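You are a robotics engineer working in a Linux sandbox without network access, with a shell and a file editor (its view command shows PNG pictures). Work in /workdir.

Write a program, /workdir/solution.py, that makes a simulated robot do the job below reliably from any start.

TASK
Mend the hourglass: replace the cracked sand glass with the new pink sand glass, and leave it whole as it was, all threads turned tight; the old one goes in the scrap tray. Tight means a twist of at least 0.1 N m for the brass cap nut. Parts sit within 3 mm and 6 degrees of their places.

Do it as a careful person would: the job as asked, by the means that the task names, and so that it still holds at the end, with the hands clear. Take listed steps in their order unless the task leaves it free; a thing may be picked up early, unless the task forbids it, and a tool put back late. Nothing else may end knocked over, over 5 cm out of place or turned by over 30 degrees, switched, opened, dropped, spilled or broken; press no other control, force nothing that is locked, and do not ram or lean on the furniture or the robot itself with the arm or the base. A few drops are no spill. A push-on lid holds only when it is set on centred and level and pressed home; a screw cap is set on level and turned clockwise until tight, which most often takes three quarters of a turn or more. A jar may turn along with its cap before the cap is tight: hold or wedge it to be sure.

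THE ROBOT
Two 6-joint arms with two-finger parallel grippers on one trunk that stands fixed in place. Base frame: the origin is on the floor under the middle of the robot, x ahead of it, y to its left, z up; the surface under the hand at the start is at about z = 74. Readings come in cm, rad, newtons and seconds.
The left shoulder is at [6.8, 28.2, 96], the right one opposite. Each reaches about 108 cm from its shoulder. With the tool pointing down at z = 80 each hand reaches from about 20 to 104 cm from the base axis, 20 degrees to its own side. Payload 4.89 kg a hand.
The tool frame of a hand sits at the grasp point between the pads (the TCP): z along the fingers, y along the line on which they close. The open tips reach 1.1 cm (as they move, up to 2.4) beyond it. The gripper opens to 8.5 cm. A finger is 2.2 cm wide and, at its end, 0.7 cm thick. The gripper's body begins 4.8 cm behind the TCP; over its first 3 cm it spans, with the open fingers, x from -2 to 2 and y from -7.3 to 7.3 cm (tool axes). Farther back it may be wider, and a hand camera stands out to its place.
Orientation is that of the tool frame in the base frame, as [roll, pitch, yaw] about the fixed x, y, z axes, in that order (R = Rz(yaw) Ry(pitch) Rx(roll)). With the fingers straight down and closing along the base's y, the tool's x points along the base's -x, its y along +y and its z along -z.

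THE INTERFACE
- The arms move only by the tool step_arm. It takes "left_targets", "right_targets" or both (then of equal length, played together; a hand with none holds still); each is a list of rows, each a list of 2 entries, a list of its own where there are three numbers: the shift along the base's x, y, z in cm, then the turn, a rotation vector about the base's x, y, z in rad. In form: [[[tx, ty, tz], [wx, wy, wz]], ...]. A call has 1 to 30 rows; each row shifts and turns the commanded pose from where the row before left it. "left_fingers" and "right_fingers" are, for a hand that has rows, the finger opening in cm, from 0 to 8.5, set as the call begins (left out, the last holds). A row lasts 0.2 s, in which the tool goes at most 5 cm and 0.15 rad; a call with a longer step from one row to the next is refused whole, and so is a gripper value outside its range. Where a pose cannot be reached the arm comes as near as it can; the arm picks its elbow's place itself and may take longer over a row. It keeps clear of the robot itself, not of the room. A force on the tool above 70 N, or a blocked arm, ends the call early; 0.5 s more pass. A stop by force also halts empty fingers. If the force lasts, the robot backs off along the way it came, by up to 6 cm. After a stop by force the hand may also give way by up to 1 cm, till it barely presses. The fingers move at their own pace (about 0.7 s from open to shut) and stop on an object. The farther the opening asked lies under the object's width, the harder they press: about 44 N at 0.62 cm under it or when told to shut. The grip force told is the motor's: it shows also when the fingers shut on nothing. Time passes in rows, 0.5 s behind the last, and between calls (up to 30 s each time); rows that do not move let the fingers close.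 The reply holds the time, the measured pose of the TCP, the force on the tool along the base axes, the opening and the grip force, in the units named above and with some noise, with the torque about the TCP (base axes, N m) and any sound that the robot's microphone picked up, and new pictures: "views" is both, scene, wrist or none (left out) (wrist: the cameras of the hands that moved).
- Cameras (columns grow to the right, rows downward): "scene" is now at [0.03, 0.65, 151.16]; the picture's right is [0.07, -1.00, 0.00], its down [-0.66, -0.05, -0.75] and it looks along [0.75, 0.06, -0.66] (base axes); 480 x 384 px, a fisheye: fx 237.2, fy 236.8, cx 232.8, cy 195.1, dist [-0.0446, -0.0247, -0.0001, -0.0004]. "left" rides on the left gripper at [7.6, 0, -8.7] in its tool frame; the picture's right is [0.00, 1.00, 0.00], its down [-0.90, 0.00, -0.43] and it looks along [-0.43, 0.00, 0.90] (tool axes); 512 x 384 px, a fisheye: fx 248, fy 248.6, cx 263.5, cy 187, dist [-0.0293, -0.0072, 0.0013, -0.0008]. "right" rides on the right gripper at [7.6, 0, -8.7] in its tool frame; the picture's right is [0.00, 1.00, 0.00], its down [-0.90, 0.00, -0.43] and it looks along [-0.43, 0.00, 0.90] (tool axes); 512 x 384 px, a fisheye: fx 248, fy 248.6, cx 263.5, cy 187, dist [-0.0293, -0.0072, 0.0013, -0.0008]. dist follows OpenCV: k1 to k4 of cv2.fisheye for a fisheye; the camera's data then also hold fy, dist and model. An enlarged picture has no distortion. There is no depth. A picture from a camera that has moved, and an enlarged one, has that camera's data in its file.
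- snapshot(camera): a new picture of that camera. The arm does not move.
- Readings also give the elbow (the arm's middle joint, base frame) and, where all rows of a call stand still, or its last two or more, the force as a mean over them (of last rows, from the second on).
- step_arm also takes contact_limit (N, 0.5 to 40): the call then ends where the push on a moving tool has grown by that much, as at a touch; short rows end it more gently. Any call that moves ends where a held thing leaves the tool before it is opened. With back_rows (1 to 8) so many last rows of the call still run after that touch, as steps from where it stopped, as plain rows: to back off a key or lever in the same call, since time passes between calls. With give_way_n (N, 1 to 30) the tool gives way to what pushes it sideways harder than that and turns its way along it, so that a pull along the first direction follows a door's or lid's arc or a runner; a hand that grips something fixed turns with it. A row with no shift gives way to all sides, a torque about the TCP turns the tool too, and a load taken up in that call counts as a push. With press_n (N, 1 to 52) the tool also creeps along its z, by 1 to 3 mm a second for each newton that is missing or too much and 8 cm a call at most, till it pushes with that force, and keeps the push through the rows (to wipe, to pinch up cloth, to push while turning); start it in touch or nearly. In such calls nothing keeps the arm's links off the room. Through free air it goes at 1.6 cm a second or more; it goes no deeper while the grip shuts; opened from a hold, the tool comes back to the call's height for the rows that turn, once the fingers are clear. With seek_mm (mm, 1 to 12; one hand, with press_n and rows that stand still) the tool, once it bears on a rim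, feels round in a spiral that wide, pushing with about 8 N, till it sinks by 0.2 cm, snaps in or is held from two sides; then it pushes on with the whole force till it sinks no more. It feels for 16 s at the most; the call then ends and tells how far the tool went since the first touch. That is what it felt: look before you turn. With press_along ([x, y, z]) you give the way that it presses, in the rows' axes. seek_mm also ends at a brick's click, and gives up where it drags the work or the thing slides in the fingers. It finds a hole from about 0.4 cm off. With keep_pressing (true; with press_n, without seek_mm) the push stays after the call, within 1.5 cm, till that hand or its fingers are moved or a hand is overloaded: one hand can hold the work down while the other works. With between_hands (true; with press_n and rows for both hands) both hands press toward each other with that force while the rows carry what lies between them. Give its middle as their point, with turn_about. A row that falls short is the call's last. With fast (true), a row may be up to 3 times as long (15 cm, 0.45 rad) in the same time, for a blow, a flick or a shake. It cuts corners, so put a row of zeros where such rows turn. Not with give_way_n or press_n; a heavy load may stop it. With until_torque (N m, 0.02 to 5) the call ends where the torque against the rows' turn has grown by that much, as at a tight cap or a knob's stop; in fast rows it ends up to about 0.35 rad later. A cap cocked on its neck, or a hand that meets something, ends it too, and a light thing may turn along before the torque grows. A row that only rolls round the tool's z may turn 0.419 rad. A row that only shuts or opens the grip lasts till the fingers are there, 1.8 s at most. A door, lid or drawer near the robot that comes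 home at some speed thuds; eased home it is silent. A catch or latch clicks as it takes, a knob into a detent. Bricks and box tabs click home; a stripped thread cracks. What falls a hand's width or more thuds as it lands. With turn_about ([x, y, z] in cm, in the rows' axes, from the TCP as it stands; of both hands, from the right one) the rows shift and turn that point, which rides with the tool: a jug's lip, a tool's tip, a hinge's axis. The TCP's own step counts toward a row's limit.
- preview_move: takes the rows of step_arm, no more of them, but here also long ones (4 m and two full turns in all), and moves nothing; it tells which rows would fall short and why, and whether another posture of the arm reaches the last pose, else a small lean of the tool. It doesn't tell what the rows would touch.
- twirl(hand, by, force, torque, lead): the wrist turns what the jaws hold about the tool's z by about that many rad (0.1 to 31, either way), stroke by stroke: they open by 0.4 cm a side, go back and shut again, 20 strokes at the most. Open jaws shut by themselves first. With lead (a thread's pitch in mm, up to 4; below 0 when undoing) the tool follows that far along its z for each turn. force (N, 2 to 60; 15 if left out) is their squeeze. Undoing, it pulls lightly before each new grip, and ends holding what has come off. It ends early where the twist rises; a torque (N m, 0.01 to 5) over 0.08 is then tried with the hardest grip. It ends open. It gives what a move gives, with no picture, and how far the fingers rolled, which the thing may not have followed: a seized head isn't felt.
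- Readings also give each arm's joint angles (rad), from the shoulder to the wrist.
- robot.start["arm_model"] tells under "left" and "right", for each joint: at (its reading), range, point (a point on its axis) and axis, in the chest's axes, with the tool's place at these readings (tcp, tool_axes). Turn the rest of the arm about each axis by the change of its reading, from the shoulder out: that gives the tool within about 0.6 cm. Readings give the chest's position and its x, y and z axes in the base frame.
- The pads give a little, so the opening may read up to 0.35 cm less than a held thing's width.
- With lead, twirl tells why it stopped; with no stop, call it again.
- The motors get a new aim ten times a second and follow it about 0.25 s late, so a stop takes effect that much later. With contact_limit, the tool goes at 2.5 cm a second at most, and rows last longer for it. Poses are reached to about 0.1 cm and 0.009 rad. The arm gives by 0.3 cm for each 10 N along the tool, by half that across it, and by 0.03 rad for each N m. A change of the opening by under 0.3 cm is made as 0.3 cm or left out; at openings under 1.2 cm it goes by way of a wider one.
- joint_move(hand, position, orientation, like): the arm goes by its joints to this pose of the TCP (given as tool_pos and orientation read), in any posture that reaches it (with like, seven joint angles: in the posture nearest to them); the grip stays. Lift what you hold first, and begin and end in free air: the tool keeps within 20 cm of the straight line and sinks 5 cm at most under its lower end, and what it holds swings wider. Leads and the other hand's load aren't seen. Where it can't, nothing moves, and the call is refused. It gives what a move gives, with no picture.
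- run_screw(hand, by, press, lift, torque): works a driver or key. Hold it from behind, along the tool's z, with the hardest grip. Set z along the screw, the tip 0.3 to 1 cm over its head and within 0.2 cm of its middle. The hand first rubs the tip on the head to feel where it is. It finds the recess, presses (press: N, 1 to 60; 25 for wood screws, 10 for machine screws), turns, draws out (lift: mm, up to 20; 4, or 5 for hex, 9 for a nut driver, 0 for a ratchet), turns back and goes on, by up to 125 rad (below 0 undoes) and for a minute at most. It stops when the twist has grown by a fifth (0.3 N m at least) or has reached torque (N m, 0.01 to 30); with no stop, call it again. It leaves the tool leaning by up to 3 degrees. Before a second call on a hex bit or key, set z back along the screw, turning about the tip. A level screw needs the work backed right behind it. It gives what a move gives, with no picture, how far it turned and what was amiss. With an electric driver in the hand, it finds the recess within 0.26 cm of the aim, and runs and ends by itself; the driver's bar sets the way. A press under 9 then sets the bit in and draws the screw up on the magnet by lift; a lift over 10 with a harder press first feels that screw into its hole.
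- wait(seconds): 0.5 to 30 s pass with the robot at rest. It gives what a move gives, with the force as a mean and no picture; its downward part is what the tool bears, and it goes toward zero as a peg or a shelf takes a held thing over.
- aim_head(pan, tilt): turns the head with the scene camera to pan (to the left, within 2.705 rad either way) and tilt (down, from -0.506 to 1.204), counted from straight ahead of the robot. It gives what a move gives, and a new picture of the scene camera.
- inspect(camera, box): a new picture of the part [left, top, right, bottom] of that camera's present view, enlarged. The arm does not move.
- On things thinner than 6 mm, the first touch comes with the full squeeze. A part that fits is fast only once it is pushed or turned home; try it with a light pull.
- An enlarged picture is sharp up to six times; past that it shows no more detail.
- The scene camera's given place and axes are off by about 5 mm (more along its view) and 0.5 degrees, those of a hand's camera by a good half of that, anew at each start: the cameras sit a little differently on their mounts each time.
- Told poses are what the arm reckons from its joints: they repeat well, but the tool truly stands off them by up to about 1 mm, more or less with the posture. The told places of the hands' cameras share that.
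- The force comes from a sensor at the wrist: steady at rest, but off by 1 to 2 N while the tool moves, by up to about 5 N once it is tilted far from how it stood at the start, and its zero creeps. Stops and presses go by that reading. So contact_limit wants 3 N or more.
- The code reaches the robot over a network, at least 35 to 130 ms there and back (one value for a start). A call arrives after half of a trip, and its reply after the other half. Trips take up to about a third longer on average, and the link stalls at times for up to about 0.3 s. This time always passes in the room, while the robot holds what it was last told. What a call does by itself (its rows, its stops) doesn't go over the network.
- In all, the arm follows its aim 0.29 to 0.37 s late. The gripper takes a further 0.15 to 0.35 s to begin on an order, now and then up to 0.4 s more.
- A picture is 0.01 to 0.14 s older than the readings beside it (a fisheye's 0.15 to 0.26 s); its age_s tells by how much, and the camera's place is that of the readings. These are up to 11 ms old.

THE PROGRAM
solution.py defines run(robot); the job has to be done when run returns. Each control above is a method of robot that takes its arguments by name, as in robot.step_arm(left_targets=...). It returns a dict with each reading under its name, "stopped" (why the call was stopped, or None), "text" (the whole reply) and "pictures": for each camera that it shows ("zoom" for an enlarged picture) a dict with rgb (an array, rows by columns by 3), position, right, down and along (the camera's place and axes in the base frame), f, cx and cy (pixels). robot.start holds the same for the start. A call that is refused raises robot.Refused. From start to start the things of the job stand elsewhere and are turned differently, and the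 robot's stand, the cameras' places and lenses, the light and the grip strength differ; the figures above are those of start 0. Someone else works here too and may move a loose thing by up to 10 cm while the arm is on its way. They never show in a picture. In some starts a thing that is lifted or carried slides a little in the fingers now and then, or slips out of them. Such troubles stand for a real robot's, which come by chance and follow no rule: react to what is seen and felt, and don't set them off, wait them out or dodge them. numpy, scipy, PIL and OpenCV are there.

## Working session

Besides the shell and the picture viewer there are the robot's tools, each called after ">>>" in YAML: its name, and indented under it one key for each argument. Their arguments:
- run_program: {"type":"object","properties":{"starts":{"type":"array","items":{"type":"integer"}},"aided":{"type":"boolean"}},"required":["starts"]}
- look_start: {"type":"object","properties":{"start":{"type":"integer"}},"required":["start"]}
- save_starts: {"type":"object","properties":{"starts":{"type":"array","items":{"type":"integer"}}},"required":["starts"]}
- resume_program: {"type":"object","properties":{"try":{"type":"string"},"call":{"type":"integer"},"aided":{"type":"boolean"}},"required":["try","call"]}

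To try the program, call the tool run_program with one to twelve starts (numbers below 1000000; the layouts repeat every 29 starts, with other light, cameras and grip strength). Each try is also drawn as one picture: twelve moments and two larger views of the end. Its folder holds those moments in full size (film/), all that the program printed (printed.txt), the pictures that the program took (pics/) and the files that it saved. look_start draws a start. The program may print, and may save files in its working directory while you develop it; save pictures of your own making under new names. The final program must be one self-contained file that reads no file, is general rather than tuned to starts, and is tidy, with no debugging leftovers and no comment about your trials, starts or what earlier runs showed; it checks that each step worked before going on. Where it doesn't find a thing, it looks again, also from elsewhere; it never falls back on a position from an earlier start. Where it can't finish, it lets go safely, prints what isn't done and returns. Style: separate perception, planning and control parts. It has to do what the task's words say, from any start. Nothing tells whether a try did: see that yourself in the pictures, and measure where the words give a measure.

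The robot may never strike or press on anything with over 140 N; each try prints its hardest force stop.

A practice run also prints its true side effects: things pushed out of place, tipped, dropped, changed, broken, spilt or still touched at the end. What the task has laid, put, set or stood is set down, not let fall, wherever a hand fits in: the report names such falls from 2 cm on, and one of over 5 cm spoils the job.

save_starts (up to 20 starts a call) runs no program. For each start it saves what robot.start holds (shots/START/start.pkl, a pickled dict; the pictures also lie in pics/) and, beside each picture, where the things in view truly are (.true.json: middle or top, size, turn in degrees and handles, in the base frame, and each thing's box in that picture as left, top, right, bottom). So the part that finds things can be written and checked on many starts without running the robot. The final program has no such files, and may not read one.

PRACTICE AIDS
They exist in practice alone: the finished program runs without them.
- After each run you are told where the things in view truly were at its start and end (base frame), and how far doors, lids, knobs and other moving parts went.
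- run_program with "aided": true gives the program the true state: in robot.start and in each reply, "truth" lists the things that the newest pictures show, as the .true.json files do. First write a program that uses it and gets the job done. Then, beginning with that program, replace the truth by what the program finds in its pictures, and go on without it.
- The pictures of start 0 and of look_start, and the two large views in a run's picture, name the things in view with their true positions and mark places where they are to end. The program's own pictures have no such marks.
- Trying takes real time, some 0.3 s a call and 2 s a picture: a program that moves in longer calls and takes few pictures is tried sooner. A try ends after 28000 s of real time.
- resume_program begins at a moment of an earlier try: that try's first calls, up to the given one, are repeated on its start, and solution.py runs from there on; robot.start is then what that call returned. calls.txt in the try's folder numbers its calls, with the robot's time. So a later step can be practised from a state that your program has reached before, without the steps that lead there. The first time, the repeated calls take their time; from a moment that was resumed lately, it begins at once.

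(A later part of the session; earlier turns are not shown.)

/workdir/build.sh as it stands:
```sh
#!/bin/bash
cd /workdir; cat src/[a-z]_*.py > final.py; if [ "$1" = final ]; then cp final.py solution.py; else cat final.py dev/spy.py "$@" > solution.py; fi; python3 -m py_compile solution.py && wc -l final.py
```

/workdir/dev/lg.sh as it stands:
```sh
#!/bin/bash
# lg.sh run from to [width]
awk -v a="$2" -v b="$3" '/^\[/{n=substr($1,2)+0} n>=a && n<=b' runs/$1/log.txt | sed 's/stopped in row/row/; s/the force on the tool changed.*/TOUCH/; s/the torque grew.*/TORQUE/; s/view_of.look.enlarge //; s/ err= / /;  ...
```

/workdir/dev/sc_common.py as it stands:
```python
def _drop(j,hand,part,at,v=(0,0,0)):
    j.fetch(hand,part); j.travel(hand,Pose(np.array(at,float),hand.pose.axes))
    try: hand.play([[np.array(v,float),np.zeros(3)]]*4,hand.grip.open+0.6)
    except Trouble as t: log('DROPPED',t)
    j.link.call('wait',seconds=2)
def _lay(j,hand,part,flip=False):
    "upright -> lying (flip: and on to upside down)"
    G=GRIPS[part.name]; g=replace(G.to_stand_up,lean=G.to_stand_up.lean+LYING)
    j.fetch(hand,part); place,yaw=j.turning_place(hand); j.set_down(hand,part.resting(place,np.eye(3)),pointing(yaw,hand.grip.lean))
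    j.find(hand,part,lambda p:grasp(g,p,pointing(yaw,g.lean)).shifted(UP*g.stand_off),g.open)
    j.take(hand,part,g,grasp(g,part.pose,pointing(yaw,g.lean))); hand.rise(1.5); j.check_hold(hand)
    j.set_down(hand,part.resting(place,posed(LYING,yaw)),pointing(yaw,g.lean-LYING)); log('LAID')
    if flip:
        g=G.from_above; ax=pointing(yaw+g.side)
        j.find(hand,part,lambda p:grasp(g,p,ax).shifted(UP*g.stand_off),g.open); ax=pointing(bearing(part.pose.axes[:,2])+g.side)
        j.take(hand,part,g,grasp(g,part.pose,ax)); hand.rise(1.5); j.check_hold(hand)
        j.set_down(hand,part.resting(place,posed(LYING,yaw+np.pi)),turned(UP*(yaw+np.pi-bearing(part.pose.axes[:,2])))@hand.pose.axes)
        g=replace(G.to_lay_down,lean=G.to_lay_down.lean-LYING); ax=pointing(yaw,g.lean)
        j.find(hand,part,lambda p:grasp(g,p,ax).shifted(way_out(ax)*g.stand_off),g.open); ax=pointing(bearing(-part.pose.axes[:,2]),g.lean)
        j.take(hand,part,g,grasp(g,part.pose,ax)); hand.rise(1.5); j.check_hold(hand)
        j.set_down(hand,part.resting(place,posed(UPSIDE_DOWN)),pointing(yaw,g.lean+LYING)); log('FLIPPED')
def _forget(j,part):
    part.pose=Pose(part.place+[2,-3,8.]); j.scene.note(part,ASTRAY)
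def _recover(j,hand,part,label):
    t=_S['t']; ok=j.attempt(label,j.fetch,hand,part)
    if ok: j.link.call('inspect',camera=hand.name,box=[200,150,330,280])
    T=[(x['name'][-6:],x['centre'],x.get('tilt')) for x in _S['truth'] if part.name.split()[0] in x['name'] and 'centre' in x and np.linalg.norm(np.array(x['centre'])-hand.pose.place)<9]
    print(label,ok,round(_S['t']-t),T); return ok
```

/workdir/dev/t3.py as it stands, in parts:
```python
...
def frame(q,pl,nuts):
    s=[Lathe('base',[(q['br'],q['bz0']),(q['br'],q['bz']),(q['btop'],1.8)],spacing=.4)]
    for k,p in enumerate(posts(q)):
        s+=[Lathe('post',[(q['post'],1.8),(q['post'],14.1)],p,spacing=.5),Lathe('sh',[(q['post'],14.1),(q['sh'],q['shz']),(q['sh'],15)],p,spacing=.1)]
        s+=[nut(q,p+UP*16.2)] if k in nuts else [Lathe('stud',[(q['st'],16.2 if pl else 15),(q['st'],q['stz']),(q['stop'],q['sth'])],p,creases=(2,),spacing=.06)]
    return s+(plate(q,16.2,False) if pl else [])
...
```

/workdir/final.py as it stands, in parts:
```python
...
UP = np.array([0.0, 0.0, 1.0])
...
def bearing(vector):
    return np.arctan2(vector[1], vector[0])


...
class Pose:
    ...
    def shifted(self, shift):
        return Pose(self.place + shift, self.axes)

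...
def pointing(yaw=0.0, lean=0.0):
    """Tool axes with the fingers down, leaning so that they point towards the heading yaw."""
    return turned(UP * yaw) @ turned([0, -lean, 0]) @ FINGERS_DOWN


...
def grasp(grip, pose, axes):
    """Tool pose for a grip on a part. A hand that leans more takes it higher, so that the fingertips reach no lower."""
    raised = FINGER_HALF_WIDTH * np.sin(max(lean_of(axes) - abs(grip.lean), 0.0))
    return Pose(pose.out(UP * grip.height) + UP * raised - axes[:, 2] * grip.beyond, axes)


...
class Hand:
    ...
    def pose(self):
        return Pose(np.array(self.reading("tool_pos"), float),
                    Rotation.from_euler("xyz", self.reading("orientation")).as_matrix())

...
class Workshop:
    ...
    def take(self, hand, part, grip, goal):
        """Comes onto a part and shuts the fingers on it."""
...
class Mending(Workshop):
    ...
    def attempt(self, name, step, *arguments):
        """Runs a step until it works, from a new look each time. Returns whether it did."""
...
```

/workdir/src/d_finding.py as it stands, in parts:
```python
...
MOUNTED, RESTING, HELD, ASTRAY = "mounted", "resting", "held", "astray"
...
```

```bash
cd /workdir && cat src/g_skills.py
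```

```text
# ---------------------------------------------------------------------------
# Control: skills that join looking, planning and moving
# ---------------------------------------------------------------------------

TABLE_MIDDLE = np.array([76.0, 0.0, 74.0])      # roughly: where to look first
TABLE_RADIUS = 42.0
REST = {"left": Pose(np.array([46.0, 38.0, 110.0]), FINGERS_DOWN),
        "right": Pose(np.array([46.0, -38.0, 110.0]), FINGERS_DOWN)}
FREE_HEIGHT = 25.0      # over the table: there the empty hand passes over everything
EASY_REACH = 78.0       # from an arm's root: there the hand stands upright with room to spare
MOUNT_DOUBT = np.array([0.3, 0.3, 0.3, 0.006, 0.006, 0.006])
FEELERS = [np.zeros(3), np.zeros(3), *circle(np.zeros(3), 0.09, 4)]


class Workshop:
    def __init__(self, robot):
        self.link = Link(robot)
        self.head, self.left, self.right = Head(self.link), Hand(self.link, "left"), Hand(self.link, "right")
        self.scene = Scene(TABLE_MIDDLE[2])
        self.bad_spots = []

    # Moving about

    def cross(self, hand, goal, fingers=None):
        """Up, and across to a pose over the goal: high with an empty hand, no higher than needed with a part."""
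        points, floor = hand_hull(max(hand.opening, fingers or 0)), self.scene.table_level + FREE_HEIGHT
        heavy = hand.part is self.scene.frame
        if hand.part:
            carried = hand.part.hull(hand.hold)
            points, fingers = np.vstack([points, carried]), None
            floor = self.scene.board_level + (0.9 if heavy else 4.5) + goal.place[2] - goal.out(carried)[:, 2].min()
        if span(goal.place - hand.pose.place) < 3:
            floor = 0.0
        table = (TABLE_MIDDLE, np.inf, self.scene.table_level + 0.8)
        first, last = crossing(points, hand.pose, goal, floor, self.scene.obstacles(1.5) + [table])
        pace, climb = 2.0 if hand.part else 4.0, first.place[2] - hand.pose.place[2]
        if climb > 0.3:
            within = hand.drawn_in(first)
            if span(within.place - first.place) > 0:
                hand.rise(min(climb, 5.0), pace)
            hand.go(within, pace)
        if hand.go(hand.drawn_in(last), 0.7 if heavy else pace, fingers, touch=8 * heavy):
            raise Trouble("the hourglass met something on its way")

    def travel(self, hand, goal, fingers=None):
        if goal is not REST[hand.name]:
            self.make_way_for(hand)
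        if abs(hand.roll - turn_between(hand.pose.axes, goal.axes)[2]) > 2.9:
            self.cross(hand, Pose(hand.pose.place, turned(UP * hand.roll) @ hand.pose.axes))
        self.cross(hand, goal, fingers)
        for pose in (goal.shifted(UP * min(hand.pose.place[2] - goal.place[2], 5.0)), goal):
            if np.linalg.norm(pose.place - hand.pose.place) > 0.4 and hand.go(pose, 1.0, touch=6):
                raise Trouble("something is in the hand's way")

    def withdraw(self, hand):
        if np.linalg.norm(hand.pose.place - REST[hand.name].place) > 1:
            self.travel(hand, REST[hand.name])

    def make_way_for(self, hand):
        self.withdraw(self.right if hand is self.left else self.left)

    # Looking

    def view_round(self, hand, part, points):
        """A view of these points that knows what may hide the part."""
        view = hand.look(points)
        if part.state == HELD:
            return view
        view.blockers = [(other.shape, other.pose) for other in self.scene.loose(part)
                         if other is not self.scene.frame or part.state == RESTING]
        if hand.part:
            solid = [Lathe("held", lathe.profile[1:-1], lathe.at) for lathe in hand.part.round_pieces]
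            view.blockers.append((solid, view.tool @ hand.hold))
        return view

    def view_of(self, hand, part, margin=0.6):
        return self.view_round(hand, part, np.vstack([circle(point, margin, 4) for point in part.hull(part.pose)]))

    def measure(self, hand, part, thorough=False):
        """Updates the pose of a resting part from where the hand is now. Returns whether it was there."""
        view, levels = self.view_of(hand, part), self.scene.levels(part.place)
        fit = track(view, part)
        if thorough or not is_sure(fit, part):
            where = (view, part, part.place, 4.0, levels, self.scene.places(part))
            fit, leaning = best_of([fit, spot(*where, part.postures)], part), spot(*where, freedom=LOOSE)
            if leaning and leaning.score > (fit.score + 0.1 if fit else 0.42):
                part.pose = leaning.pose
                return True
        if fit:
            part.rest_at(fit.pose, levels)
        return fit is not None

    def measure_stud(self, hand, seat):
        offset = stud_offset(hand.look(circle(seat.place, 1.0)), seat)
        if offset is not None:
            self.scene.frame.pose = self.scene.frame.pose.shifted(offset)

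    def views_from_afar(self, hand, part):
        """Views, each with its middle: of the part's last place from several sides, along the table, from the head."""
        last = at_height(part.place, self.scene.table_level)
        stations = [(last, side) for side in (0.0, 0.9, -0.9, 2.0, -2.0)]
        stations += [(at_height(TABLE_MIDDLE + [-4, y, 0], last[2]), 0.0) for y in (0, 20, -20, 40, -40)]
        for centre, side in stations if not hand.part or hand.part in self.scene.nuts else ():
            yaw = hand.outward(centre) + side
            self.travel(hand, hand.drawn_in(Pose(centre + UP * 36 - 9 * heading(yaw), pointing(yaw))), OPEN)
            yield self.view_round(hand, part, circle(centre, 24.0)), centre
        self.withdraw(hand)
        yield self.head.look(TABLE_MIDDLE, TABLE_RADIUS), last

    def search(self, hand, part, misses):
        """Looks for a part that is not where it was, but not at places where a close look has missed it."""
        scene = self.scene
        scene.note(part, RESTING)
        for view, centre in self.views_from_afar(hand, part):
            fit = spot_stray(view, scene, part, centre, misses)
            if fit:
                part.rest_at(fit.pose, scene.levels(fit.pose.out(part.centre)))
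                return
        scene.note(part, ASTRAY)
        raise Trouble(f"the {part.name} is nowhere to be seen")

    def find(self, hand, part, vantage, fingers=None):
        """Brings the hand to vantage(pose of the part) and measures the resting part from there."""
        self.make_way_for(hand)
        misses, searched = [], False
        for _ in range(6):
            if part.state == ASTRAY:
                self.search(hand, part, misses)
                searched = True
            before = part.pose
            self.travel(hand, vantage(before), fingers)
            if not self.measure(hand, part, thorough=searched):
                misses += [part.place] * searched
                self.scene.note(part, ASTRAY)
            elif (span(part.place - before.out(part.centre)) < 1.5
                  and angle_between(part.pose.axes[:, 2], before.axes[:, 2]) < 0.3):
                return
        raise Trouble(f"the {part.name} cannot be made out")

    def look_at_frame(self, hand):
        def vantage(frame):
            choices = (pointing(hand.outward(frame.place), lean) for lean in np.arange(0, 0.7, 0.1))
            return hand.first_in_reach(Pose(frame.out(UP * STUD_TOP) - 7.0 * axes[:, 2], axes) for axes in choices)

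        self.find(hand, self.scene.frame, vantage, OPEN)

    def look_for_tray(self):
        """With the head, past the withdrawn hands."""
        for hand in (self.left, self.right):
            self.withdraw(hand)
        seen = spot_tray(self.head.look(self.scene.tray.place, 26.0), self.scene.tray.place, 26.0)
        if not seen:
            raise Trouble("the tray is nowhere to be seen")
        return seen

    def calibrate(self, hand):
        """Learns how the hand's camera really sits, from views all round the frame."""
        frame = self.scene.frame
        self.look_at_frame(hand)
        views = []
        for roll in (-2.1, 2.1, 0.0):
            hand.wind(roll)
            views.append(self.view_of(hand, frame, 1.5))
        hand.go(hand.drawn_in(hand.pose.shifted(6.0 * (UP - heading(hand.outward(frame.pose.place))))))
        views.append(self.view_of(hand, frame, 1.5))
        if not calibrate(views, frame, MOUNT_DOUBT):
            raise Trouble(f"the views of the {hand.name} camera do not agree")
        hand.calibrated = True

    def check_hold(self, hand):
        """Measures how the held part sits in the fingers."""
        part = hand.part
        part.pose = hand.pose @ hand.hold
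        view = self.view_of(hand, part, 1.2)
        fit = fit_loose(view, part, view.tool @ Pose(UP * min(hand.grip.beyond, 2.0)))
        if not fit:
            raise Trouble(f"the {part.name} cannot be made out in the fingers")
        part.pose, hand.hold = fit.pose, view.tool.inverse() @ fit.pose

    # Taking

    def close_on(self, hand, part, grip, hardest=False):
        hand.grip = grip
        hand.set_fingers(0.0 if hardest else grip.shut)
        if not hand.is_gripping():
            raise Trouble(f"the fingers missed the {part.name}")

    def note_taken(self, hand, part):
        hand.part, hand.hold = part, hand.pose.inverse() @ part.pose
        self.scene.note(part, HELD)

    def take(self, hand, part, grip, goal):
        """Comes onto a part and shuts the fingers on it."""
        way = way_out(goal.axes)
        near = goal.shifted(way * min((hand.pose.place - goal.place) @ way, 4.5))
        if hand.go(near, 1.0, grip.open, touch=5) or hand.go(goal, 0.5, touch=4):
            short = (hand.pose.place - goal.place) @ way
            if short > 0.5:
                raise Trouble(f"the fingers came down on the {part.name}")
            goal = goal.shifted(way * (short + 0.2))
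        hand.settle(goal)
        self.close_on(hand, part, grip)
        self.note_taken(hand, part)

    def pick_up(self, hand, part, bound_for):
        """Lifts a loose part as it rests, in a grasp that also reaches the place that it is bound for."""
        def choice():
            for grip, goal in grasp_choices(part, hand.outward(part.place), self.scene.obstacles(0.3, part)):
                before = goal.shifted(way_out(goal.axes) * grip.stand_off)
                onward = bound_for is None or hand.reaches(goal.shifted(bound_for - part.pose.place + UP * 4.0), 2.5)
                if onward and hand.reaches(before):
                    return grip, goal, before
            raise Trouble(f"the {hand.name} hand cannot get at the {part.name}")

        self.find(hand, part, lambda _: choice()[2], GRIPS[part.name].usual.open)
        self.take(hand, part, *choice()[:2])
        hand.rise(0.9 + max(self.scene.board_level + part.depth(part.pose.axes) - part.pose.place[2], 0.0), 0.4)

    def fetch(self, hand, part, bound_for=None):
        """Ends with a loose part upright in the hand. One that has toppled is first stood up."""
        for _ in range(6):
            if hand.part is not part:
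                self.pick_up(hand, part, bound_for)
            self.check_hold(hand)
            if hand.grip is GRIPS[part.name].usual:
                return
            self.turn_over(hand)
        raise Trouble(f"the {part.name} does not stay upright")

    def mend_hold(self, hand):
        """Takes the held part anew from a free spot if it sits too badly in the fingers to go into the frame."""
        part = hand.part
        if not is_fit_for_frame(hand.grip, hand.hold):
            self.park(hand, part.place)
            self.fetch(hand, part)

    def is_in_frame(self, hand, part):
        """Whether the plate or a glass is seen on or about its seat. If so, its pose is updated."""
        scene, last = self.scene, part.pose
        if part.state in (RESTING, HELD):
            return False
        if part.state == MOUNTED:
            self.look_at_frame(hand)
            last = scene.seat(part)
        part.pose = seat = scene.seat(part)
        if part.state == MOUNTED and part is scene.plate:
            return True
        self.travel(hand, Pose(scene.frame.pose.place + [-3.0, 0.0, 25.8], FINGERS_DOWN), OPEN)
        view = self.view_of(hand, part, 1.5)
        fit = track(view, part)
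        if fit and fit.score > 0.4:
            part.rest_at(fit.pose)
            return True
        part.pose = seat.shifted(UP * 1.2)
        fit = fit_loose(view, part, Pose(seat.place))
        part.pose = fit.pose if fit else last
        if not fit:
            scene.note(part, ASTRAY)
        return fit is not None

    def take_out(self, hand, part):
        """Lifts the plate or a glass clear of the studs, or fetches it if it is no longer in the frame."""
        if not self.is_in_frame(hand, part):
            return self.fetch(hand, part)
        frame, grip = self.scene.frame.pose, GRIPS[part.name].usual
        goal = grasp(grip, part.pose, axes_in_frame(part, frame, hand.outward(frame.place)))
        self.travel(hand, Pose(at_height(goal.place, frame.place[2] + 22.5), goal.axes), grip.open)
        self.take(hand, part, grip, goal)
        if hand.rise(frame.place[2] + STUD_TOP + 1.0 - part.pose.place[2] - part.heights[0], 0.5, touch=6):
            raise Trouble(f"the {part.name} does not come out")
        self.check_hold(hand)

    # Setting down

    def lower(self, hand, goal):
        """Lowers the held part onto the goal until it bears. Returns how far over the goal it does."""
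        for _ in range(3):
            before = hand.pose.place[2]
            if not hand.go(goal.shifted(UP * -0.6), 0.12, touch=5 if hand.part is self.scene.frame else 3):
                return -0.6
            if hand.pose.place[2] < goal.place[2] + 0.25 or hand.pose.place[2] > before - 0.15:
                break
        return hand.pose.place[2] - goal.place[2]

    def let_go(self, hand, state, clear=5.0):
        part, hand.part = hand.part, None
        part.pose = hand.pose @ hand.hold
        self.scene.note(part, state)
        hand.set_fingers(hand.grip.open)
        hand.go(hand.pose.shifted(way_out(hand.pose.axes) * clear), 1.0)

    def set_down(self, hand, pose, axes, keyed=False):
        """Sets the held part down in a pose, lets go and makes sure that it stays."""
        part = hand.part
        for _ in range(3):
            self.travel(hand, setting(hand.hold, pose.shifted(UP * 1.2), axes, keyed))
            self.check_hold(hand)
            goal = setting(hand.hold, pose, axes, keyed)
            hand.go(goal.shifted(UP * 0.8), 0.5, touch=6)
            if abs(self.lower(hand, goal)) < 0.55:
                break
        else:
            self.bad_spots.append((pose.place, 5.0))
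            raise Trouble(f"the {part.name} found no footing")
        self.let_go(hand, RESTING, hand.grip.stand_off)
        part.rest_at(part.pose, [pose.place[2] - part.depth(pose.axes)])
        if not self.measure(hand, part):
            self.scene.note(part, ASTRAY)
            raise Trouble(f"the {part.name} is not where it was set down")

    def parking(self, hand, wish):
        """A place on the bare table where the hand can come at its part again."""
        scene, part = self.scene, hand.part
        taken = [(other.place, other.radius + (13.0 if other.heights[1] > 5 else part.radius + 4.5))
                 for other in scene.loose()]
        place = free_spot(scene.table, wish, part.radius + 2.5, taken + self.bad_spots, [(hand.root, EASY_REACH)])
        return at_height(place, scene.table_level)

    def park(self, hand, wish):
        place = self.parking(hand, wish)
        self.set_down(hand, hand.part.resting(place, np.eye(3)), pointing(hand.outward(place), hand.grip.lean))

    def turning_place(self, hand):
        """A free place, and a heading, at which the held part can be laid and then be stood up."""
        part, grip, inward = hand.part, GRIPS[hand.part.name].to_stand_up, -np.sign(hand.root[1])
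        for aside in range(0, 50, 7):
            place = self.parking(hand, hand.root + [50.0, inward * aside, 0.0])
            yaw = hand.outward(place) + 0.3 * inward
            goal = grasp(grip, part.resting(place, posed(LYING, yaw)), pointing(yaw, grip.lean))
            before = goal.shifted(way_out(goal.axes) * grip.stand_off)
            hull = np.vstack([pose.out(hand_hull(OPEN)) for pose in (goal, before)])
            if is_clear(hull, self.scene.obstacles(2.0)) and hand.reaches(before):
                return place, yaw
        raise Trouble(f"there is no room to stand the {part.name} up")

    def turn_over(self, hand):
        """Sets down a toppled part, one step nearer to standing upright."""
        part, grip, grips = hand.part, hand.grip, GRIPS[hand.part.name]
        place, yaw = self.turning_place(hand)
        if grip is grips.to_stand_up:
            turn, axes = posed(UPRIGHT), pointing(yaw, grip.lean + LYING)
        elif grip is grips.to_lay_down:
            turn, axes = posed(LYING, yaw + np.pi), pointing(yaw, grip.lean - LYING)
        else:
            turn, axes = posed(LYING, yaw), turned(UP * (yaw - bearing(part.pose.axes[:, 2]))) @ hand.pose.axes
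        self.set_down(hand, part.resting(place, turn), axes)

    def insert(self, hand, rest, lead_in, clear, aside=0.0):
        """Brings the held part over the frame and lowers it until it bears, at the height rest over its seat.

        It is looked at from the height clear, with the hand aside if the part would hide the frame,
        and goes straight down from the height lead_in.
        """
        scene, part = self.scene, hand.part

        def over(frame, height):
            seat, axes = scene.seat(part, frame), axes_in_frame(part, frame, hand.outward(frame.place))
            if not part.is_round:
                spin = bearing(axes @ hand.hold.axes[:, 0]) - seat.yaw
                seat = Pose.upright(seat.place, seat.yaw + spin - wrapped(spin, TURN / 3))
            return setting(hand.hold, seat.shifted(UP * height), axes, keyed=not part.is_round)

        for feeler in FEELERS:
            self.find(hand, scene.frame, lambda frame: over(frame, clear).shifted(
                aside * heading(hand.outward(frame.place))))
            if aside:
                self.travel(hand, over(scene.frame.pose, clear))
            self.check_hold(hand)
            if not is_fit_for_frame(hand.grip, hand.hold):
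                raise Trouble(f"the {part.name} has slid in the fingers")
            if part in scene.nuts:
                self.measure_stud(hand, scene.seat(part))
            above, goal = (over(scene.frame.pose, height).shifted(feeler) for height in (lead_in, rest))
            hand.go(over(scene.frame.pose, clear), 0.5)
            if not hand.go(above, 0.5, touch=4):
                hand.settle(above, hand.hold.place, 0.05)
                if abs(self.lower(hand, goal)) < 0.25:
                    return
            hand.rise(over(scene.frame.pose, clear).place[2] - hand.pose.place[2], 0.5, touch=8)
        raise Trouble(f"the {part.name} does not go into its place")
```

```bash
cd /workdir && cat dev/spy.py && cat dev/sh.sh && ls runs | tail -20 && ls dev
```

```text
# ---- dev logging (not part of the final program)
import builtins as _b, time as _t, traceback as _tb, sys as _s
np.set_printoptions(precision=2, suppress=True, linewidth=250)
_S=dict(n=0,truth=None,t=0)
def log(*a):
    with open('log.txt','a') as f: _b.print(*a,file=f)
def print(*a):
    log('PRINT',*a); _b.print(*a)
def _tr():
    T=_S['truth'] or []
    return ' | '.join(f"{t['name'].split()[-1] if 'glass'!=t['name'].split()[-1] else t['name'].split()[0]} {t.get('centre',t.get('top'))} {t.get('yaw')} {t.get('tilt')}" for t in T)
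class _Spy:
    def __init__(s,r): s._r=r; s.start=r.start; s.Refused=r.Refused
    def __getattr__(s,name):
        def call(**kw):
            rep=getattr(s._r,name)(**kw); _S['n']+=1; n=_S['n']; who=[f.name for f in _tb.extract_stack()[-8:-1] if f.name not in('call','play','run','attempt','st','ch','_run','w')][-3:]
            if rep.get('truth'): _S['truth']=rep['truth']
            if name=='step_arm':
                h='left' if 'left_targets' in kw else 'right'; R=Rotation.from_euler('xyz',rep[h+'_orientation']).as_matrix(); _S['t']=rep['time_s']
                extra=[l for l in rep['text'].split('\n') if l.strip() and not l.startswith(('left_','right_','time_s','chest','head pan','left joints allow','right joints allow','stopped in','stops so far'))]
                log(f"[{n}] {'.'.join(who)} {h[0]} t={rep['time_s']} p={rep[h+'_tool_pos']} tilt={np.round(R[:2,2]*1000)} q6={rep[h+'_joint angles'][6]} F={rep[h+'_contact_force']} Mz={rep[h+'_moment'][2]} w={rep[h+'_grip_width']} g={rep[h+'_grip_force']}",('STOP '+rep['stopped'][:150]) if rep['stopped'] else '',('EXTRA '+str(extra)) if extra else '')
            elif name=='inspect':
                log(f"[{n}] {'.'.join(who)} ZOOM {kw}")
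                if rep.get('truth'): log('   T',_tr())
            elif name=='preview_move' and 'short' in rep['text']: log(f"[{n}] preview",rep['text'][:60])
            return rep
        return call
_fit=fit_shape
def fit_shape(views,shape,pose,*a,**k):
    f=_fit(views,shape,pose,*a,**k); v=views[0]
    if shape[0].name=='stud': return f
    log(f"   FIT {shape[0].name} {f.pose.place} yaw {np.degrees(f.pose.yaw):.1f} tilt {np.degrees(f.pose.tilt):.1f} d={f.pose.place-pose.place} s={f.score:.2f} err={np.round(v.mount_error+f.mount_change,4).tolist() if len(views)>1 else ''} w={v.opening}",' '.join(f'{k}:{x:.2f}' for k,x in sorted(f.support.items())))
    return f
_attempt=Mending.attempt
def _parts(j): s=j.scene; return [s.frame,s.plate,*s.nuts,s.old_glass,s.new_glass]
def _dump(j,name):
    import pickle
    s=j.scene; P=lambda p: p and (p.place,p.axes); st=j.link.robot.start
    lens=lambda l:{k:(np.shape(v) if k=='rgb' else v) for k,v in l.items()}
    if s.table is None or _S.get('resumed'): return
    d=dict(start={k:v for k,v in st.items() if k not in('pictures','truth','text')},lenses={k:lens(v) for k,v in st['pictures'].items()},head=lens(j.head.lens),
      level=s.table_level,bare=np.round(s.table[1]*4).clip(-127,127).astype('i1'),tray=P(s.tray),parts=[(p.state,P(p.pose)) for p in _parts(j)],
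      hands={h.name:(h.mount_error,h.calibrated) for h in(j.left,j.right)},work=j.work_place,home=P(j.home),carrier=j.carrier.name,bad=j.bad_spots,name=name,call=_S['n'])
    _S['k']=_S.get('k',0)+1; pickle.dump(d,open(f"state_{_S['k']:02d}.pkl",'wb')); log('STATE',_S['k'],name,'call',_S['n'])
def w(self,name,step,*a):
    _dump(self,name)
    def st(*a):
        log('== STEP',name,_S['t'])
        try: return step(*a)
        except Trouble: log('TB',' < '.join(f.name for f in _tb.extract_tb(_s.exc_info()[2])[::-1])); raise
    return _attempt(self,name,st,*a)
Mending.attempt=w
_nh=nut_height
def nut_height(*a):
    r=_nh(*a); log('   NUTHEIGHT',r); return r
_ch=Workshop.check_hold
def ch(self,hand):
    b=hand.hold; _ch(self,hand); a=hand.hold; p=UP*hand.grip.height
    log('   HOLD',hand.part.name,'shift',a.out(p)-b.out(p),'turn',np.degrees(turn_between(b.axes,a.axes)),'at',a.out(p))
Workshop.check_hold=ch
_run=run
def run(robot): _run(_Spy(robot)); log('END',_S['t'],_t.process_time())
_so=stud_offset
def stud_offset(*a):
    r=_so(*a); log('   STUD',r); return r
_tt=Mending.twist_to
def tt(self,nut,aim):
    r=_tt(self,nut,aim); log('   TWIST',aim,r); return r
Mending.twist_to=tt
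#!/bin/bash
# sh.sh run from to [width] : compact log; only the best FIT of a row of fits
dev/lg.sh $1 $2 $3 400 | grep -v ZOOM | python -c "
import sys,re
best=None;n=0;W=int(sys.argv[1]);pat=sys.argv[2]
def flush():
    global best,n
    if best: print(f'({n})',best[1].strip()[:W])
    best=None;n=0
for l in sys.stdin:
    l=l.rstrip()
    if l.startswith(' FIT'):
        s=float(re.search(r' s=([\d.]+)',l).group(1)); n+=1
        if not best or s>best[0]: best=(s,l)
        continue
    flush()
    if l.startswith(' T '): l=' T '+' | '.join(x for x in l[3:].split(' | ') if re.search(pat,x))
    print(re.sub(r' Mz=\S+| t=\S+','',l)[:W])
flush()" ${4:-170} "${5:-.}"
017_start6
018_start1
018_start2
018_start6
018_start7
019_start1
020_start1
021_start10
021_start11
021_start6
021_start7
021_start8
021_start9
022_start9
023_start9
024_start10
024_start12
024_start13
025_start12
026_start12
around.sh
e1.py
e2.py
e3.py
e4.py
e5.py
e6.py
e7.py
e8.py
holds.py
lg.sh
lib0.py
lib1.py
mont.py
ortho.py
p1.py
res.py
sc1.py
sc_common.py
sh.sh
spy.py
st1.py
t1.py
t2.py
t3.py
t4.py
t5.py
t6.py
t7.py
tk.py
tq.py
x1.py
x2.py
x3.py
x4.py
x5.py
```

```bash
cd /workdir && python - <<'E'
s=open('dev/sc_common.py').read()
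s=s.replace("""ax=pointing(bearing(-part.pose.axes[:,2]),g.lean)
        j.take(hand,part,g,grasp(g,part.pose,ax))""","""ax=pointing(bearing(-part.pose.axes[:,2]),g.lean)
        j.take(hand,part,g,grasp(g,part.pose,ax).shifted(UP*0.6))""")
open('dev/sc_common.py','w').write(s)
E
cat dev/sc_common.py - > dev/sc1.py <<'E'
def scenario(j,steps):
    h=j.left; n=j.scene.nuts[0]
    def prep():
        _lay(j,h,n,True)
    j.attempt('prep',prep); _forget(j,n); _recover(j,h,n,'inverted')
    f=j.scene.frame.pose.place
    for k,(at,v) in enumerate([(f+[1.5,2.0,21],(0,0,0)),(f+[0,9,14],(0,0,0)),(f+[-3,14,12],(0,0.3,0)),(f+[3,-1,22],(0.3,0,0))]):
        def d(): _drop(j,h,n,at,v)
        j.attempt('drop',d)
        if h.part: h.part=None; n.state=ASTRAY
        _recover(j,h,n,f'drop{k}')
E
python dev/res.py 025_start12 11 dev/sc1.py
```

```text
1780 final.py
screw nut 1 tight call 470
```

>>> resume_program:
  try: "025_start12"
  call: 470
  aided: true

```text
start 12: the program ran to its end; ended at 1080 s after 954 calls; force stops 0; side effects: none; picture: runs/027_start12/film.png
truly, at the start (base frame, cm): hourglass frame middle [82.5, -1.7, 83.2], turned -88.0 degrees; pink sand glass middle [87.9, 11.6, 81.2], turned -88.0 degrees; hourglass end plate middle [82.5, -1.7, 90.7], turned -88.0 degrees; brass cap nut middle [87.2, -1.5, 91.9], turned -88.0 degrees; brass cap nut middle [80.0, 2.3, 91.9], turned -88.0 degrees; brass cap nut middle [80.3, -5.8, 91.9], turned -88.0 degrees; cracked sand glass middle [82.5, -1.7, 83.0], turned -88.0 degrees; scrap tray top [86.3, -21.5, 75.1], turned -88.0 degrees
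truly, at the end (base frame, cm): hourglass frame middle [63.3, -0.3, 82.5], turned -70.0 degrees; pink sand glass middle [63.3, -0.3, 82.3], turned -107.0 degrees; hourglass end plate middle [63.3, -0.3, 90.0], turned -70.0 degrees; brass cap nut middle [55.7, 37.5, 75.0], turned 68.0 degrees; brass cap nut middle [65.6, 25.0, 75.0], turned -159.0 degrees; brass cap nut middle [67.6, 18.5, 75.0], turned -143.0 degrees; cracked sand glass middle [84.7, -22.4, 81.6], turned -135.0 degrees; scrap tray top [86.3, -21.5, 75.1], turned -88.0 degrees
ble in 'drop0': the left hand cannot get at the cap nut.
Trouble in 'drop0': the left hand cannot get at the cap nut.
drop0 False 8 [('ap nut', [55.7, 37.5, 75.0], 90)]
Trouble in 'drop': the left hand cannot get at the cap nut.
Trouble in 'drop': the left hand cannot get at the cap nut.
Trouble in 'drop': the left hand cannot get at the cap nut.
Trouble in 'drop': the left hand cannot get at the cap nut.
Trouble in 'drop': the left hand cannot get at the cap nut.
Trouble in 'drop': the left hand cannot get at the cap nut.
Trouble in 'drop1': the left hand cannot get at the cap nut.
Trouble in 'drop1': the left hand cannot get at the cap nut.
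Trouble in 'drop1': the left hand cannot get at the cap nut.
Trouble in 'drop1': the left hand cannot get at the cap nut.
Trouble in 'drop1': the left hand cannot get at the cap nut.
Trouble in 'drop1': the left hand cannot get at the cap nut.
drop1 False 9 [('ap nut', [55.7, 37.5, 75.0], 90)]
Trouble in 'drop': the left hand cannot get at the cap nut.
Trouble in 'drop': the left hand cannot get at the cap nut.
Trouble in 'drop': the left hand cannot get at the cap nut.
Trouble in 'drop': the left hand cannot get at the cap nut.
Trouble in 'drop': the left hand cannot get at the cap nut.
Trouble in 'drop': the left hand cannot get at the cap nut.
Trouble in 'drop2': the left hand cannot get at the cap nut.
Trouble in 'drop2': the left hand cannot get at the cap nut.
Trouble in 'drop2': the left hand cannot get at the cap nut.
Trouble in 'drop2': the left hand cannot get at the cap nut.
Trouble in 'drop2': the left hand cannot get at the cap nut.
Trouble in 'drop2': the left hand cannot get at the cap nut.
drop2 False 9 [('ap nut', [55.7, 37.5, 75.0], 90)]
Trouble in 'drop': the left hand cannot get at the cap nut.
Trouble in 'drop': the left hand cannot get at the cap nut.
Trouble in 'drop': the left hand cannot get at the cap nut.
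Trouble in 'drop': the left hand cannot get at the cap nut.
Trouble in 'drop': the left hand cannot get at the cap nut.
Trouble in 'drop': the left hand cannot get at the cap nut.
Trouble in 'drop3': the left hand cannot get at the cap nut.
Trouble in 'drop3': the left hand cannot get at the cap nut.
Trouble in 'drop3': the left hand cannot get at the cap nut.
Trouble in 'drop3': the left hand cannot get at the cap nut.
Trouble in 'drop3': the left hand cannot get at the cap nut.
Trouble in 'drop3': the left hand cannot get at the cap nut.
drop3 False 8 [('ap nut', [55.7, 37.5, 75.0], 90)]
```

```bash
cd /workdir; grep -n "PRINT\|LAID\|FLIPPED\|== STEP\|DROPPED" runs/027_start12/log.txt | head -40
```

```text
1:== STEP prep 0
61:LAID
147:FLIPPED
148:== STEP inverted 922.0
239:PRINT Trouble in 'inverted': the left hand cannot get at the cap nut.
241:== STEP inverted 1005.0
257:PRINT Trouble in 'inverted': the left hand cannot get at the cap nut.
259:== STEP inverted 1006.6
275:PRINT Trouble in 'inverted': the left hand cannot get at the cap nut.
277:== STEP inverted 1008.2
293:PRINT Trouble in 'inverted': the left hand cannot get at the cap nut.
295:== STEP inverted 1009.8
311:PRINT Trouble in 'inverted': the left hand cannot get at the cap nut.
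313:== STEP inverted 1011.3
329:PRINT Trouble in 'inverted': the left hand cannot get at the cap nut.
330:PRINT inverted False 89 [('ap nut', [55.7, 37.5, 75.0], 90)]
331:== STEP drop 1011.3
347:PRINT Trouble in 'drop': the left hand cannot get at the cap nut.
349:== STEP drop 1013.6
365:PRINT Trouble in 'drop': the left hand cannot get at the cap nut.
367:== STEP drop 1015.1
383:PRINT Trouble in 'drop': the left hand cannot get at the cap nut.
385:== STEP drop 1016.6
401:PRINT Trouble in 'drop': the left hand cannot get at the cap nut.
403:== STEP drop 1018.2
419:PRINT Trouble in 'drop': the left hand cannot get at the cap nut.
421:== STEP drop 1019.7
437:PRINT Trouble in 'drop': the left hand cannot get at the cap nut.
438:== STEP drop0 1019.7
454:PRINT Trouble in 'drop0': the left hand cannot get at the cap nut.
456:== STEP drop0 1021.9
472:PRINT Trouble in 'drop0': the left hand cannot get at the cap nut.
474:== STEP drop0 1023.5
490:PRINT Trouble in 'drop0': the left hand cannot get at the cap nut.
492:== STEP drop0 1025.0
508:PRINT Trouble in 'drop0': the left hand cannot get at the cap nut.
510:== STEP drop0 1026.5
526:PRINT Trouble in 'drop0': the left hand cannot get at the cap nut.
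528:== STEP drop0 1028.2
544:PRINT Trouble in 'drop0': the left hand cannot get at the cap nut.
```

```bash
cd /workdir && dev/sh.sh 027_start12 120 275 200 'nut \[5' | cut -c1-220
```

```text
[120] travel.cross.go l p=[57.99,36.81,78.27] tilt=[-769. 323.] q6=-0.225 F=[-4.0,-0.4,-2.8] w=2.08 g=20.3
[121] set_down.travel.go l p=[57.88,36.75,77.13] tilt=[-775. 307.] q6=-0.227 F=[-3.9,-0.3,-2.0] w=2.08 g=20.4
 T nut [56.2,37.4,76.1] -151.0 88
(2) FIT nut [57.01 37.02 76.07] yaw -127.7 tilt 91.4 d=[-0.06 0.01 -0.17] s=0.64 w=2.08 nut:0.64
 HOLD cap nut shift [-0.05 -0. 0.09] turn [-0.05 -1.39 -0.01] at [-0.07 -0.06 1.68]
[124] turn_over.set_down.go l p=[57.96,36.74,76.83] tilt=[-786. 324.] q6=-0.213 F=[-3.7,0.2,-2.3] w=2.08 g=20.3
[125] set_down.lower.go l p=[57.94,36.76,76.24] tilt=[-784. 316.] q6=-0.211 F=[-3.5,-0.3,-2.0] w=2.08 g=20.0 STOP row 8 (left hand): TOUCH
[126] set_down.let_go.set_fingers l p=[57.94,36.77,76.24] tilt=[-785. 315.] q6=-0.211 F=[-3.1,-0.2,-2.2] w=3.25 g=0.0
[127] set_down.let_go.go l p=[61.54,35.36,78.57] tilt=[-784. 315.] q6=-0.201 F=[-3.8,-0.1,-2.3] w=3.25 g=0.0
 T nut [56.3,37.6,75.0] -112.0 90
(1) FIT nut [57.15 37.22 75.08] yaw -112.1 tilt 90.0 d=[ 0.08 0.17 -0. ] s=0.53 w=3.25 nut:0.53
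[131] travel.cross.go l p=[61.57,35.35,99.09] tilt=[-782. 317.] q6=-0.202 F=[-3.7,-0.6,-2.2] w=3.25 g=0.0
[132] travel.cross.go l p=[56.06,37.7,98.94] tilt=[-3. 1.] q6=-0.572 F=[-1.2,0.1,0.5] w=3.25 g=0.0
[133] find.travel.go l p=[56.08,37.72,86.31] tilt=[-4. 2.] q6=-0.564 F=[-0.8,0.2,0.1] w=3.25 g=0.1
[134] find.travel.go l p=[56.03,37.62,81.09] tilt=[ 2. -1.] q6=-0.572 F=[-0.5,0.2,0.1] w=3.25 g=0.1
 T nut [56.3,37.6,75.0] -112.0 90
(1) FIT nut [57.06 37.31 75.06] yaw -111.8 tilt 90.0 d=[-0.09 0.09 -0.02] s=0.56 w=3.25 nut:0.56
[138] pick_up.take.go l p=[55.97,37.76,81.13] tilt=[ 1. -1.] q6=-0.567 F=[-0.7,-0.2,-0.2] w=3.65 g=0.0
[139] pick_up.take.go l p=[55.94,37.74,76.62] tilt=[ 1. -1.] q6=-0.567 F=[-1.0,0.2,0.2] w=3.65 g=0.0
[140] take.close_on.set_fingers l p=[55.94,37.75,76.62] tilt=[ 1. -1.] q6=-0.567 F=[-1.1,0.4,0.4] w=2.0 g=16.3
[141] pick_up.rise.go l p=[55.94,37.74,78.18] tilt=[ 1. -1.] q6=-0.567 F=[-0.8,0.3,-0.8] w=2.0 g=16.4
 T nut [56.2,37.6,76.6] -112.0 90
(2) FIT nut [57.08 37.22 76.48] yaw -110.4 tilt 89.9 d=[ 0.02 -0.08 -0.16] s=0.81 w=2.0 nut:0.81
 HOLD cap nut shift [-0.04 -0.07 0.13] turn [ 0.1 0.17 -0.13] at [-0.07 -0.06 1.67]
[145] travel.cross.go l p=[55.98,37.56,77.94] tilt=[-4. -4.] q6=2.564 F=[-0.7,0.4,-0.5] w=2.05 g=16.4
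 T nut [55.6,37.7,76.1] 70.0 91
(2) FIT nut [54.64 38.05 76.09] yaw 58.6 tilt 90.9 d=[-0.21 -0.03 -0.17] s=0.80 w=2.05 nut:0.80
 HOLD cap nut shift [-0.01 -0. 0.19] turn [ 0.05 -1.02 0.3 ] at [-0.08 -0.06 1.87]
[148] turn_over.set_down.go l p=[56.05,37.42,77.81] tilt=[17. -1.] q6=2.567 F=[-0.8,0.2,-0.2] w=2.05 g=16.1
[149] set_down.lower.go l p=[56.02,37.4,76.8] tilt=[15. -0.] q6=2.576 F=[-0.1,0.3,0.3] w=2.05 g=16.3 STOP row 11 (left hand): TOUCH
[150] set_down.let_go.set_fingers l p=[56.01,37.4,76.8] tilt=[15. -0.] q6=2.576 F=[-0.5,0.1,0.1] w=3.65 g=0.1
[151] set_down.let_go.go l p=[56.03,37.39,81.29] tilt=[ 9. -5.] q6=2.574 F=[-0.9,0.0,-0.7] w=3.65 g=0.0
 T nut [55.7,37.5,75.0] 68.0 90
(1) FIT nut [54.76 37.9 75.06] yaw 67.6 tilt 90.0 d=[-0.16 -0.03 -0.02] s=0.51 w=3.65 nut:0.51
[154] preview left hand would fall short: row 1 (row 1: joint 6 at its end
[155] preview left hand would fall short: row 1 (row 1: joint 6 at its end
[156] preview left hand would fall short: row 1 (row 1: joint 6 at its end
[157] preview left hand would fall short: row 1 (row 1: joint 6 at its end
[158] preview left hand would fall short: row 1 (row 1: joint 6 at its end
[159] preview left hand would fall short: row 1 (row 1: joint 6 at its end
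[160] preview left hand would fall short: row 1 (row 1: joint 6 at its end
[161] preview left hand would fall short: row 1 (row 1: joint 6 at its end
[162] preview left hand would fall short: row 1 (row 1: joint 6 at its end
[163] preview left hand would fall short: row 1 (row 1: joint 6 at its end
[164] preview left hand would fall short: row 1 (row 1: joint 6 at its end
[165] preview left hand would fall short: row 1 (row 1: joint 6 at its end
[166] preview left hand would fall short: row 1 (row 1: joint 6 at its end
[167] preview left hand would fall short: row 1 (row 1: joint 6 at its end
TB choice < <lambda> < find < pick_up < fetch < st
PRINT Trouble in 'inverted': the left hand cannot get at the cap nut.
[168] _recover.free_fingers.set_fingers l p=[56.03,37.39,81.29] tilt=[ 6. -6.] q6=2.574 F=[-0.8,0.1,-0.7] w=3.65 g=0.0
== STEP inverted 1005.0
[169] preview left hand would fall short: row 1 (row 1: joint 6 at its end
[170] preview left hand would fall short: row 1 (row 1: joint 6 at its end
[171] preview left hand would fall short: row 1 (row 1: joint 6 at its end
[172] preview left hand would fall short: row 1 (row 1: joint 6 at its end
[173] preview left hand would fall short: row 1 (row 1: joint 6 at its end
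[174] preview left hand would fall short: row 1 (row 1: joint 6 at its end
[175] preview left hand would fall short: row 1 (row 1: joint 6 at its end
[176] preview left hand would fall short: row 1 (row 1: joint 6 at its end
[177] preview left hand would fall short: row 1 (row 1: joint 6 at its end
[178] preview left hand would fall short: row 1 (row 1: joint 6 at its end
[179] preview left hand would fall short: row 1 (row 1: joint 6 at its end
[180] preview left hand would fall short: row 1 (row 1: joint 6 at its end
[181] preview left hand would fall short: row 1 (row 1: joint 6 at its end
[182] preview left hand would fall short: row 1 (row 1: joint 6 at its end
TB choice < <lambda> < find < pick_up < fetch < st
PRINT Trouble in 'inverted': the left hand cannot get at the cap nut.
[183] _recover.free_fingers.set_fingers l p=[56.03,37.38,81.29] tilt=[ 6. -6.] q6=2.574 F=[-0.9,-0.1,-0.5] w=3.65 g=0.1
== STEP inverted 1006.6
[184] preview left hand would fall short: row 1 (row 1: joint 6 at its end
[185] preview left hand would fall short: row 1 (row 1: joint 6 at its end
[186] preview left hand would fall short: row 1 (row 1: joint 6 at its end
[187] preview left hand would fall short: row 1 (row 1: joint 6 at its end
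[188] preview left hand would fall short: row 1 (row 1: joint 6 at its end
[189] preview left hand would fall short: row 1 (row 1: joint 6 at its end
[190] preview left hand would fall short: row 1 (row 1: joint 6 at its end
[191] preview left hand would fall short: row 1 (row 1: joint 6 at its end
[192] preview left hand would fall short: row 1 (row 1: joint 6 at its end
[193] preview left hand would fall short: row 1 (row 1: joint 6 at its end
[194] preview left hand would fall short: row 1 (row 1: joint 6 at its end
[195] preview left hand would fall short: row 1 (row 1: joint 6 at its end
[196] preview left hand would fall short: row 1 (row 1: joint 6 at its end
[197] preview left hand would fall short: row 1 (row 1: joint 6 at its end
TB choice < <lambda> < find < pick_up < fetch < st
PRINT Trouble in 'inverted': the left hand cannot get at the cap nut.
[198] _recover.free_fingers.set_fingers l p=[56.03,37.39,81.29] tilt=[ 6. -6.] q6=2.574 F=[-0.7,-0.2,-0.7] w=3.65 g=0.1
== STEP inverted 1008.2
[199] preview left hand would fall short: row 1 (row 1: joint 6 at its end
[200] preview left hand would fall short: row 1 (row 1: joint 6 at its end
[201] preview left hand would fall short: row 1 (row 1: joint 6 at its end
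[202] preview left hand would fall short: row 1 (row 1: joint 6 at its end
[203] preview left hand would fall short: row 1 (row 1: joint 6 at its end
[204] preview left hand would fall short: row 1 (row 1: joint 6 at its end
[205] preview left hand would fall short: row 1 (row 1: joint 6 at its end
[206] preview left hand would fall short: row 1 (row 1: joint 6 at its end
[207] preview left hand would fall short: row 1 (row 1: joint 6 at its end
[208] preview left hand would fall short: row 1 (row 1: joint 6 at its end
[209] preview left hand would fall short: row 1 (row 1: joint 6 at its end
[210] preview left hand would fall short: row 1 (row 1: joint 6 at its end
[211] preview left hand would fall short: row 1 (row 1: joint 6 at its end
[212] preview left hand would fall short: row 1 (row 1: joint 6 at its end
TB choice < <lambda> < find < pick_up < fetch < st
PRINT Trouble in 'inverted': the left hand cannot get at the cap nut.
[213] _recover.free_fingers.set_fingers l p=[56.03,37.39,81.29] tilt=[ 6. -6.] q6=2.574 F=[-0.6,0.0,-0.3] w=3.65 g=0.0
== STEP inverted 1009.8
[214] preview left hand would fall short: row 1 (row 1: joint 6 at its end
[215] preview left hand would fall short: row 1 (row 1: joint 6 at its end
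[216] preview left hand would fall short: row 1 (row 1: joint 6 at its end
[217] preview left hand would fall short: row 1 (row 1: joint 6 at its end
[218] preview left hand would fall short: row 1 (row 1: joint 6 at its end
[219] preview left hand would fall short: row 1 (row 1: joint 6 at its end
[220] preview left hand would fall short: row 1 (row 1: joint 6 at its end
[221] preview left hand would fall short: row 1 (row 1: joint 6 at its end
[222] preview left hand would fall short: row 1 (row 1: joint 6 at its end
[223] preview left hand would fall short: row 1 (row 1: joint 6 at its end
[224] preview left hand would fall short: row 1 (row 1: joint 6 at its end
[225] preview left hand would fall short: row 1 (row 1: joint 6 at its end
[226] preview left hand would fall short: row 1 (row 1: joint 6 at its end
[227] preview left hand would fall short: row 1 (row 1: joint 6 at its end
TB choice < <lambda> < find < pick_up < fetch < st
PRINT Trouble in 'inverted': the left hand cannot get at the cap nut.
[228] _recover.free_fingers.set_fingers l p=[56.03,37.39,81.29] tilt=[ 6. -6.] q6=2.574 F=[-0.9,-0.1,-0.4] w=3.65 g=0.0
== STEP inverted 1011.3
[229] preview left hand would fall short: row 1 (row 1: joint 6 at its end
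[230] preview left hand would fall short: row 1 (row 1: joint 6 at its end
[231] preview left hand would fall short: row 1 (row 1: joint 6 at its end
[232] preview left hand would fall short: row 1 (row 1: joint 6 at its end
[233] preview left hand would fall short: row 1 (row 1: joint 6 at its end
[234] preview left hand would fall short: row 1 (row 1: joint 6 at its end
[235] preview left hand would fall short: row 1 (row 1: joint 6 at its end
[236] preview left hand would fall short: row 1 (row 1: joint 6 at its end
[237] preview left hand would fall short: row 1 (row 1: joint 6 at its end
[238] preview left hand would fall short: row 1 (row 1: joint 6 at its end
[239] preview left hand would fall short: row 1 (row 1: joint 6 at its end
[240] preview left hand would fall short: row 1 (row 1: joint 6 at its end
[241] preview left hand would fall short: row 1 (row 1: joint 6 at its end
[242] preview left hand would fall short: row 1 (row 1: joint 6 at its end
TB choice < <lambda> < find < pick_up < fetch < st
PRINT Trouble in 'inverted': the left hand cannot get at the cap nut.
PRINT inverted False 89 [('ap nut',[55.7,37.5,75.0],90)]
== STEP drop 1011.3
[243] preview left hand would fall short: row 1 (row 1: joint 6 at its end
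[244] preview left hand would fall short: row 1 (row 1: joint 6 at its end
[245] preview left hand would fall short: row 1 (row 1: joint 6 at its end
[246] preview left hand would fall short: row 1 (row 1: joint 6 at its end
[247] preview left hand would fall short: row 1 (row 1: joint 6 at its end
[248] preview left hand would fall short: row 1 (row 1: joint 6 at its end
[249] preview left hand would fall short: row 1 (row 1: joint 6 at its end
[250] preview left hand would fall short: row 1 (row 1: joint 6 at its end
[251] preview left hand would fall short: row 1 (row 1: joint 6 at its end
[252] preview left hand would fall short: row 1 (row 1: joint 6 at its end
[253] preview left hand would fall short: row 1 (row 1: joint 6 at its end
[254] preview left hand would fall short: row 1 (row 1: joint 6 at its end
[255] preview left hand would fall short: row 1 (row 1: joint 6 at its end
[256] preview left hand would fall short: row 1 (row 1: joint 6 at its end
TB choice < <lambda> < find < pick_up < fetch < _drop < d < st
PRINT Trouble in 'drop': the left hand cannot get at the cap nut.
[257] scenario.free_fingers.set_fingers l p=[56.03,37.39,81.29] tilt=[ 6. -6.] q6=2.574 F=[-0.6,-0.2,-0.4] w=3.65 g=0.1
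== STEP drop 1013.6
[258] preview left hand would fall short: row 1 (row 1: joint 6 at its end
[259] preview left hand would fall short: row 1 (row 1: joint 6 at its end
[260] preview left hand would fall short: row 1 (row 1: joint 6 at its end
[261] preview left hand would fall short: row 1 (row 1: joint 6 at its end
[262] preview left hand would fall short: row 1 (row 1: joint 6 at its end
[263] preview left hand would fall short: row 1 (row 1: joint 6 at its end
[264] preview left hand would fall short: row 1 (row 1: joint 6 at its end
[265] preview left hand would fall short: row 1 (row 1: joint 6 at its end
[266] preview left hand would fall short: row 1 (row 1: joint 6 at its end
[267] preview left hand would fall short: row 1 (row 1: joint 6 at its end
[268] preview left hand would fall short: row 1 (row 1: joint 6 at its end
[269] preview left hand would fall short: row 1 (row 1: joint 6 at its end
[270] preview left hand would fall short: row 1 (row 1: joint 6 at its end
[271] preview left hand would fall short: row 1 (row 1: joint 6 at its end
TB choice < <lambda> < find < pick_up < fetch < _drop < d < st
PRINT Trouble in 'drop': the left hand cannot get at the cap nut.
[272] scenario.free_fingers.set_fingers l p=[56.03,37.39,81.29] tilt=[ 6. -6.] q6=2.574 F=[-0.8,0.1,-0.7] w=3.65 g=0.1
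== STEP drop 1015.1
[273] preview left hand would fall short: row 1 (row 1: joint 6 at its end
[274] preview left hand would fall short: row 1 (row 1: joint 6 at its end
[275] preview left hand would fall short: row 1 (row 1: joint 6 at its end
```

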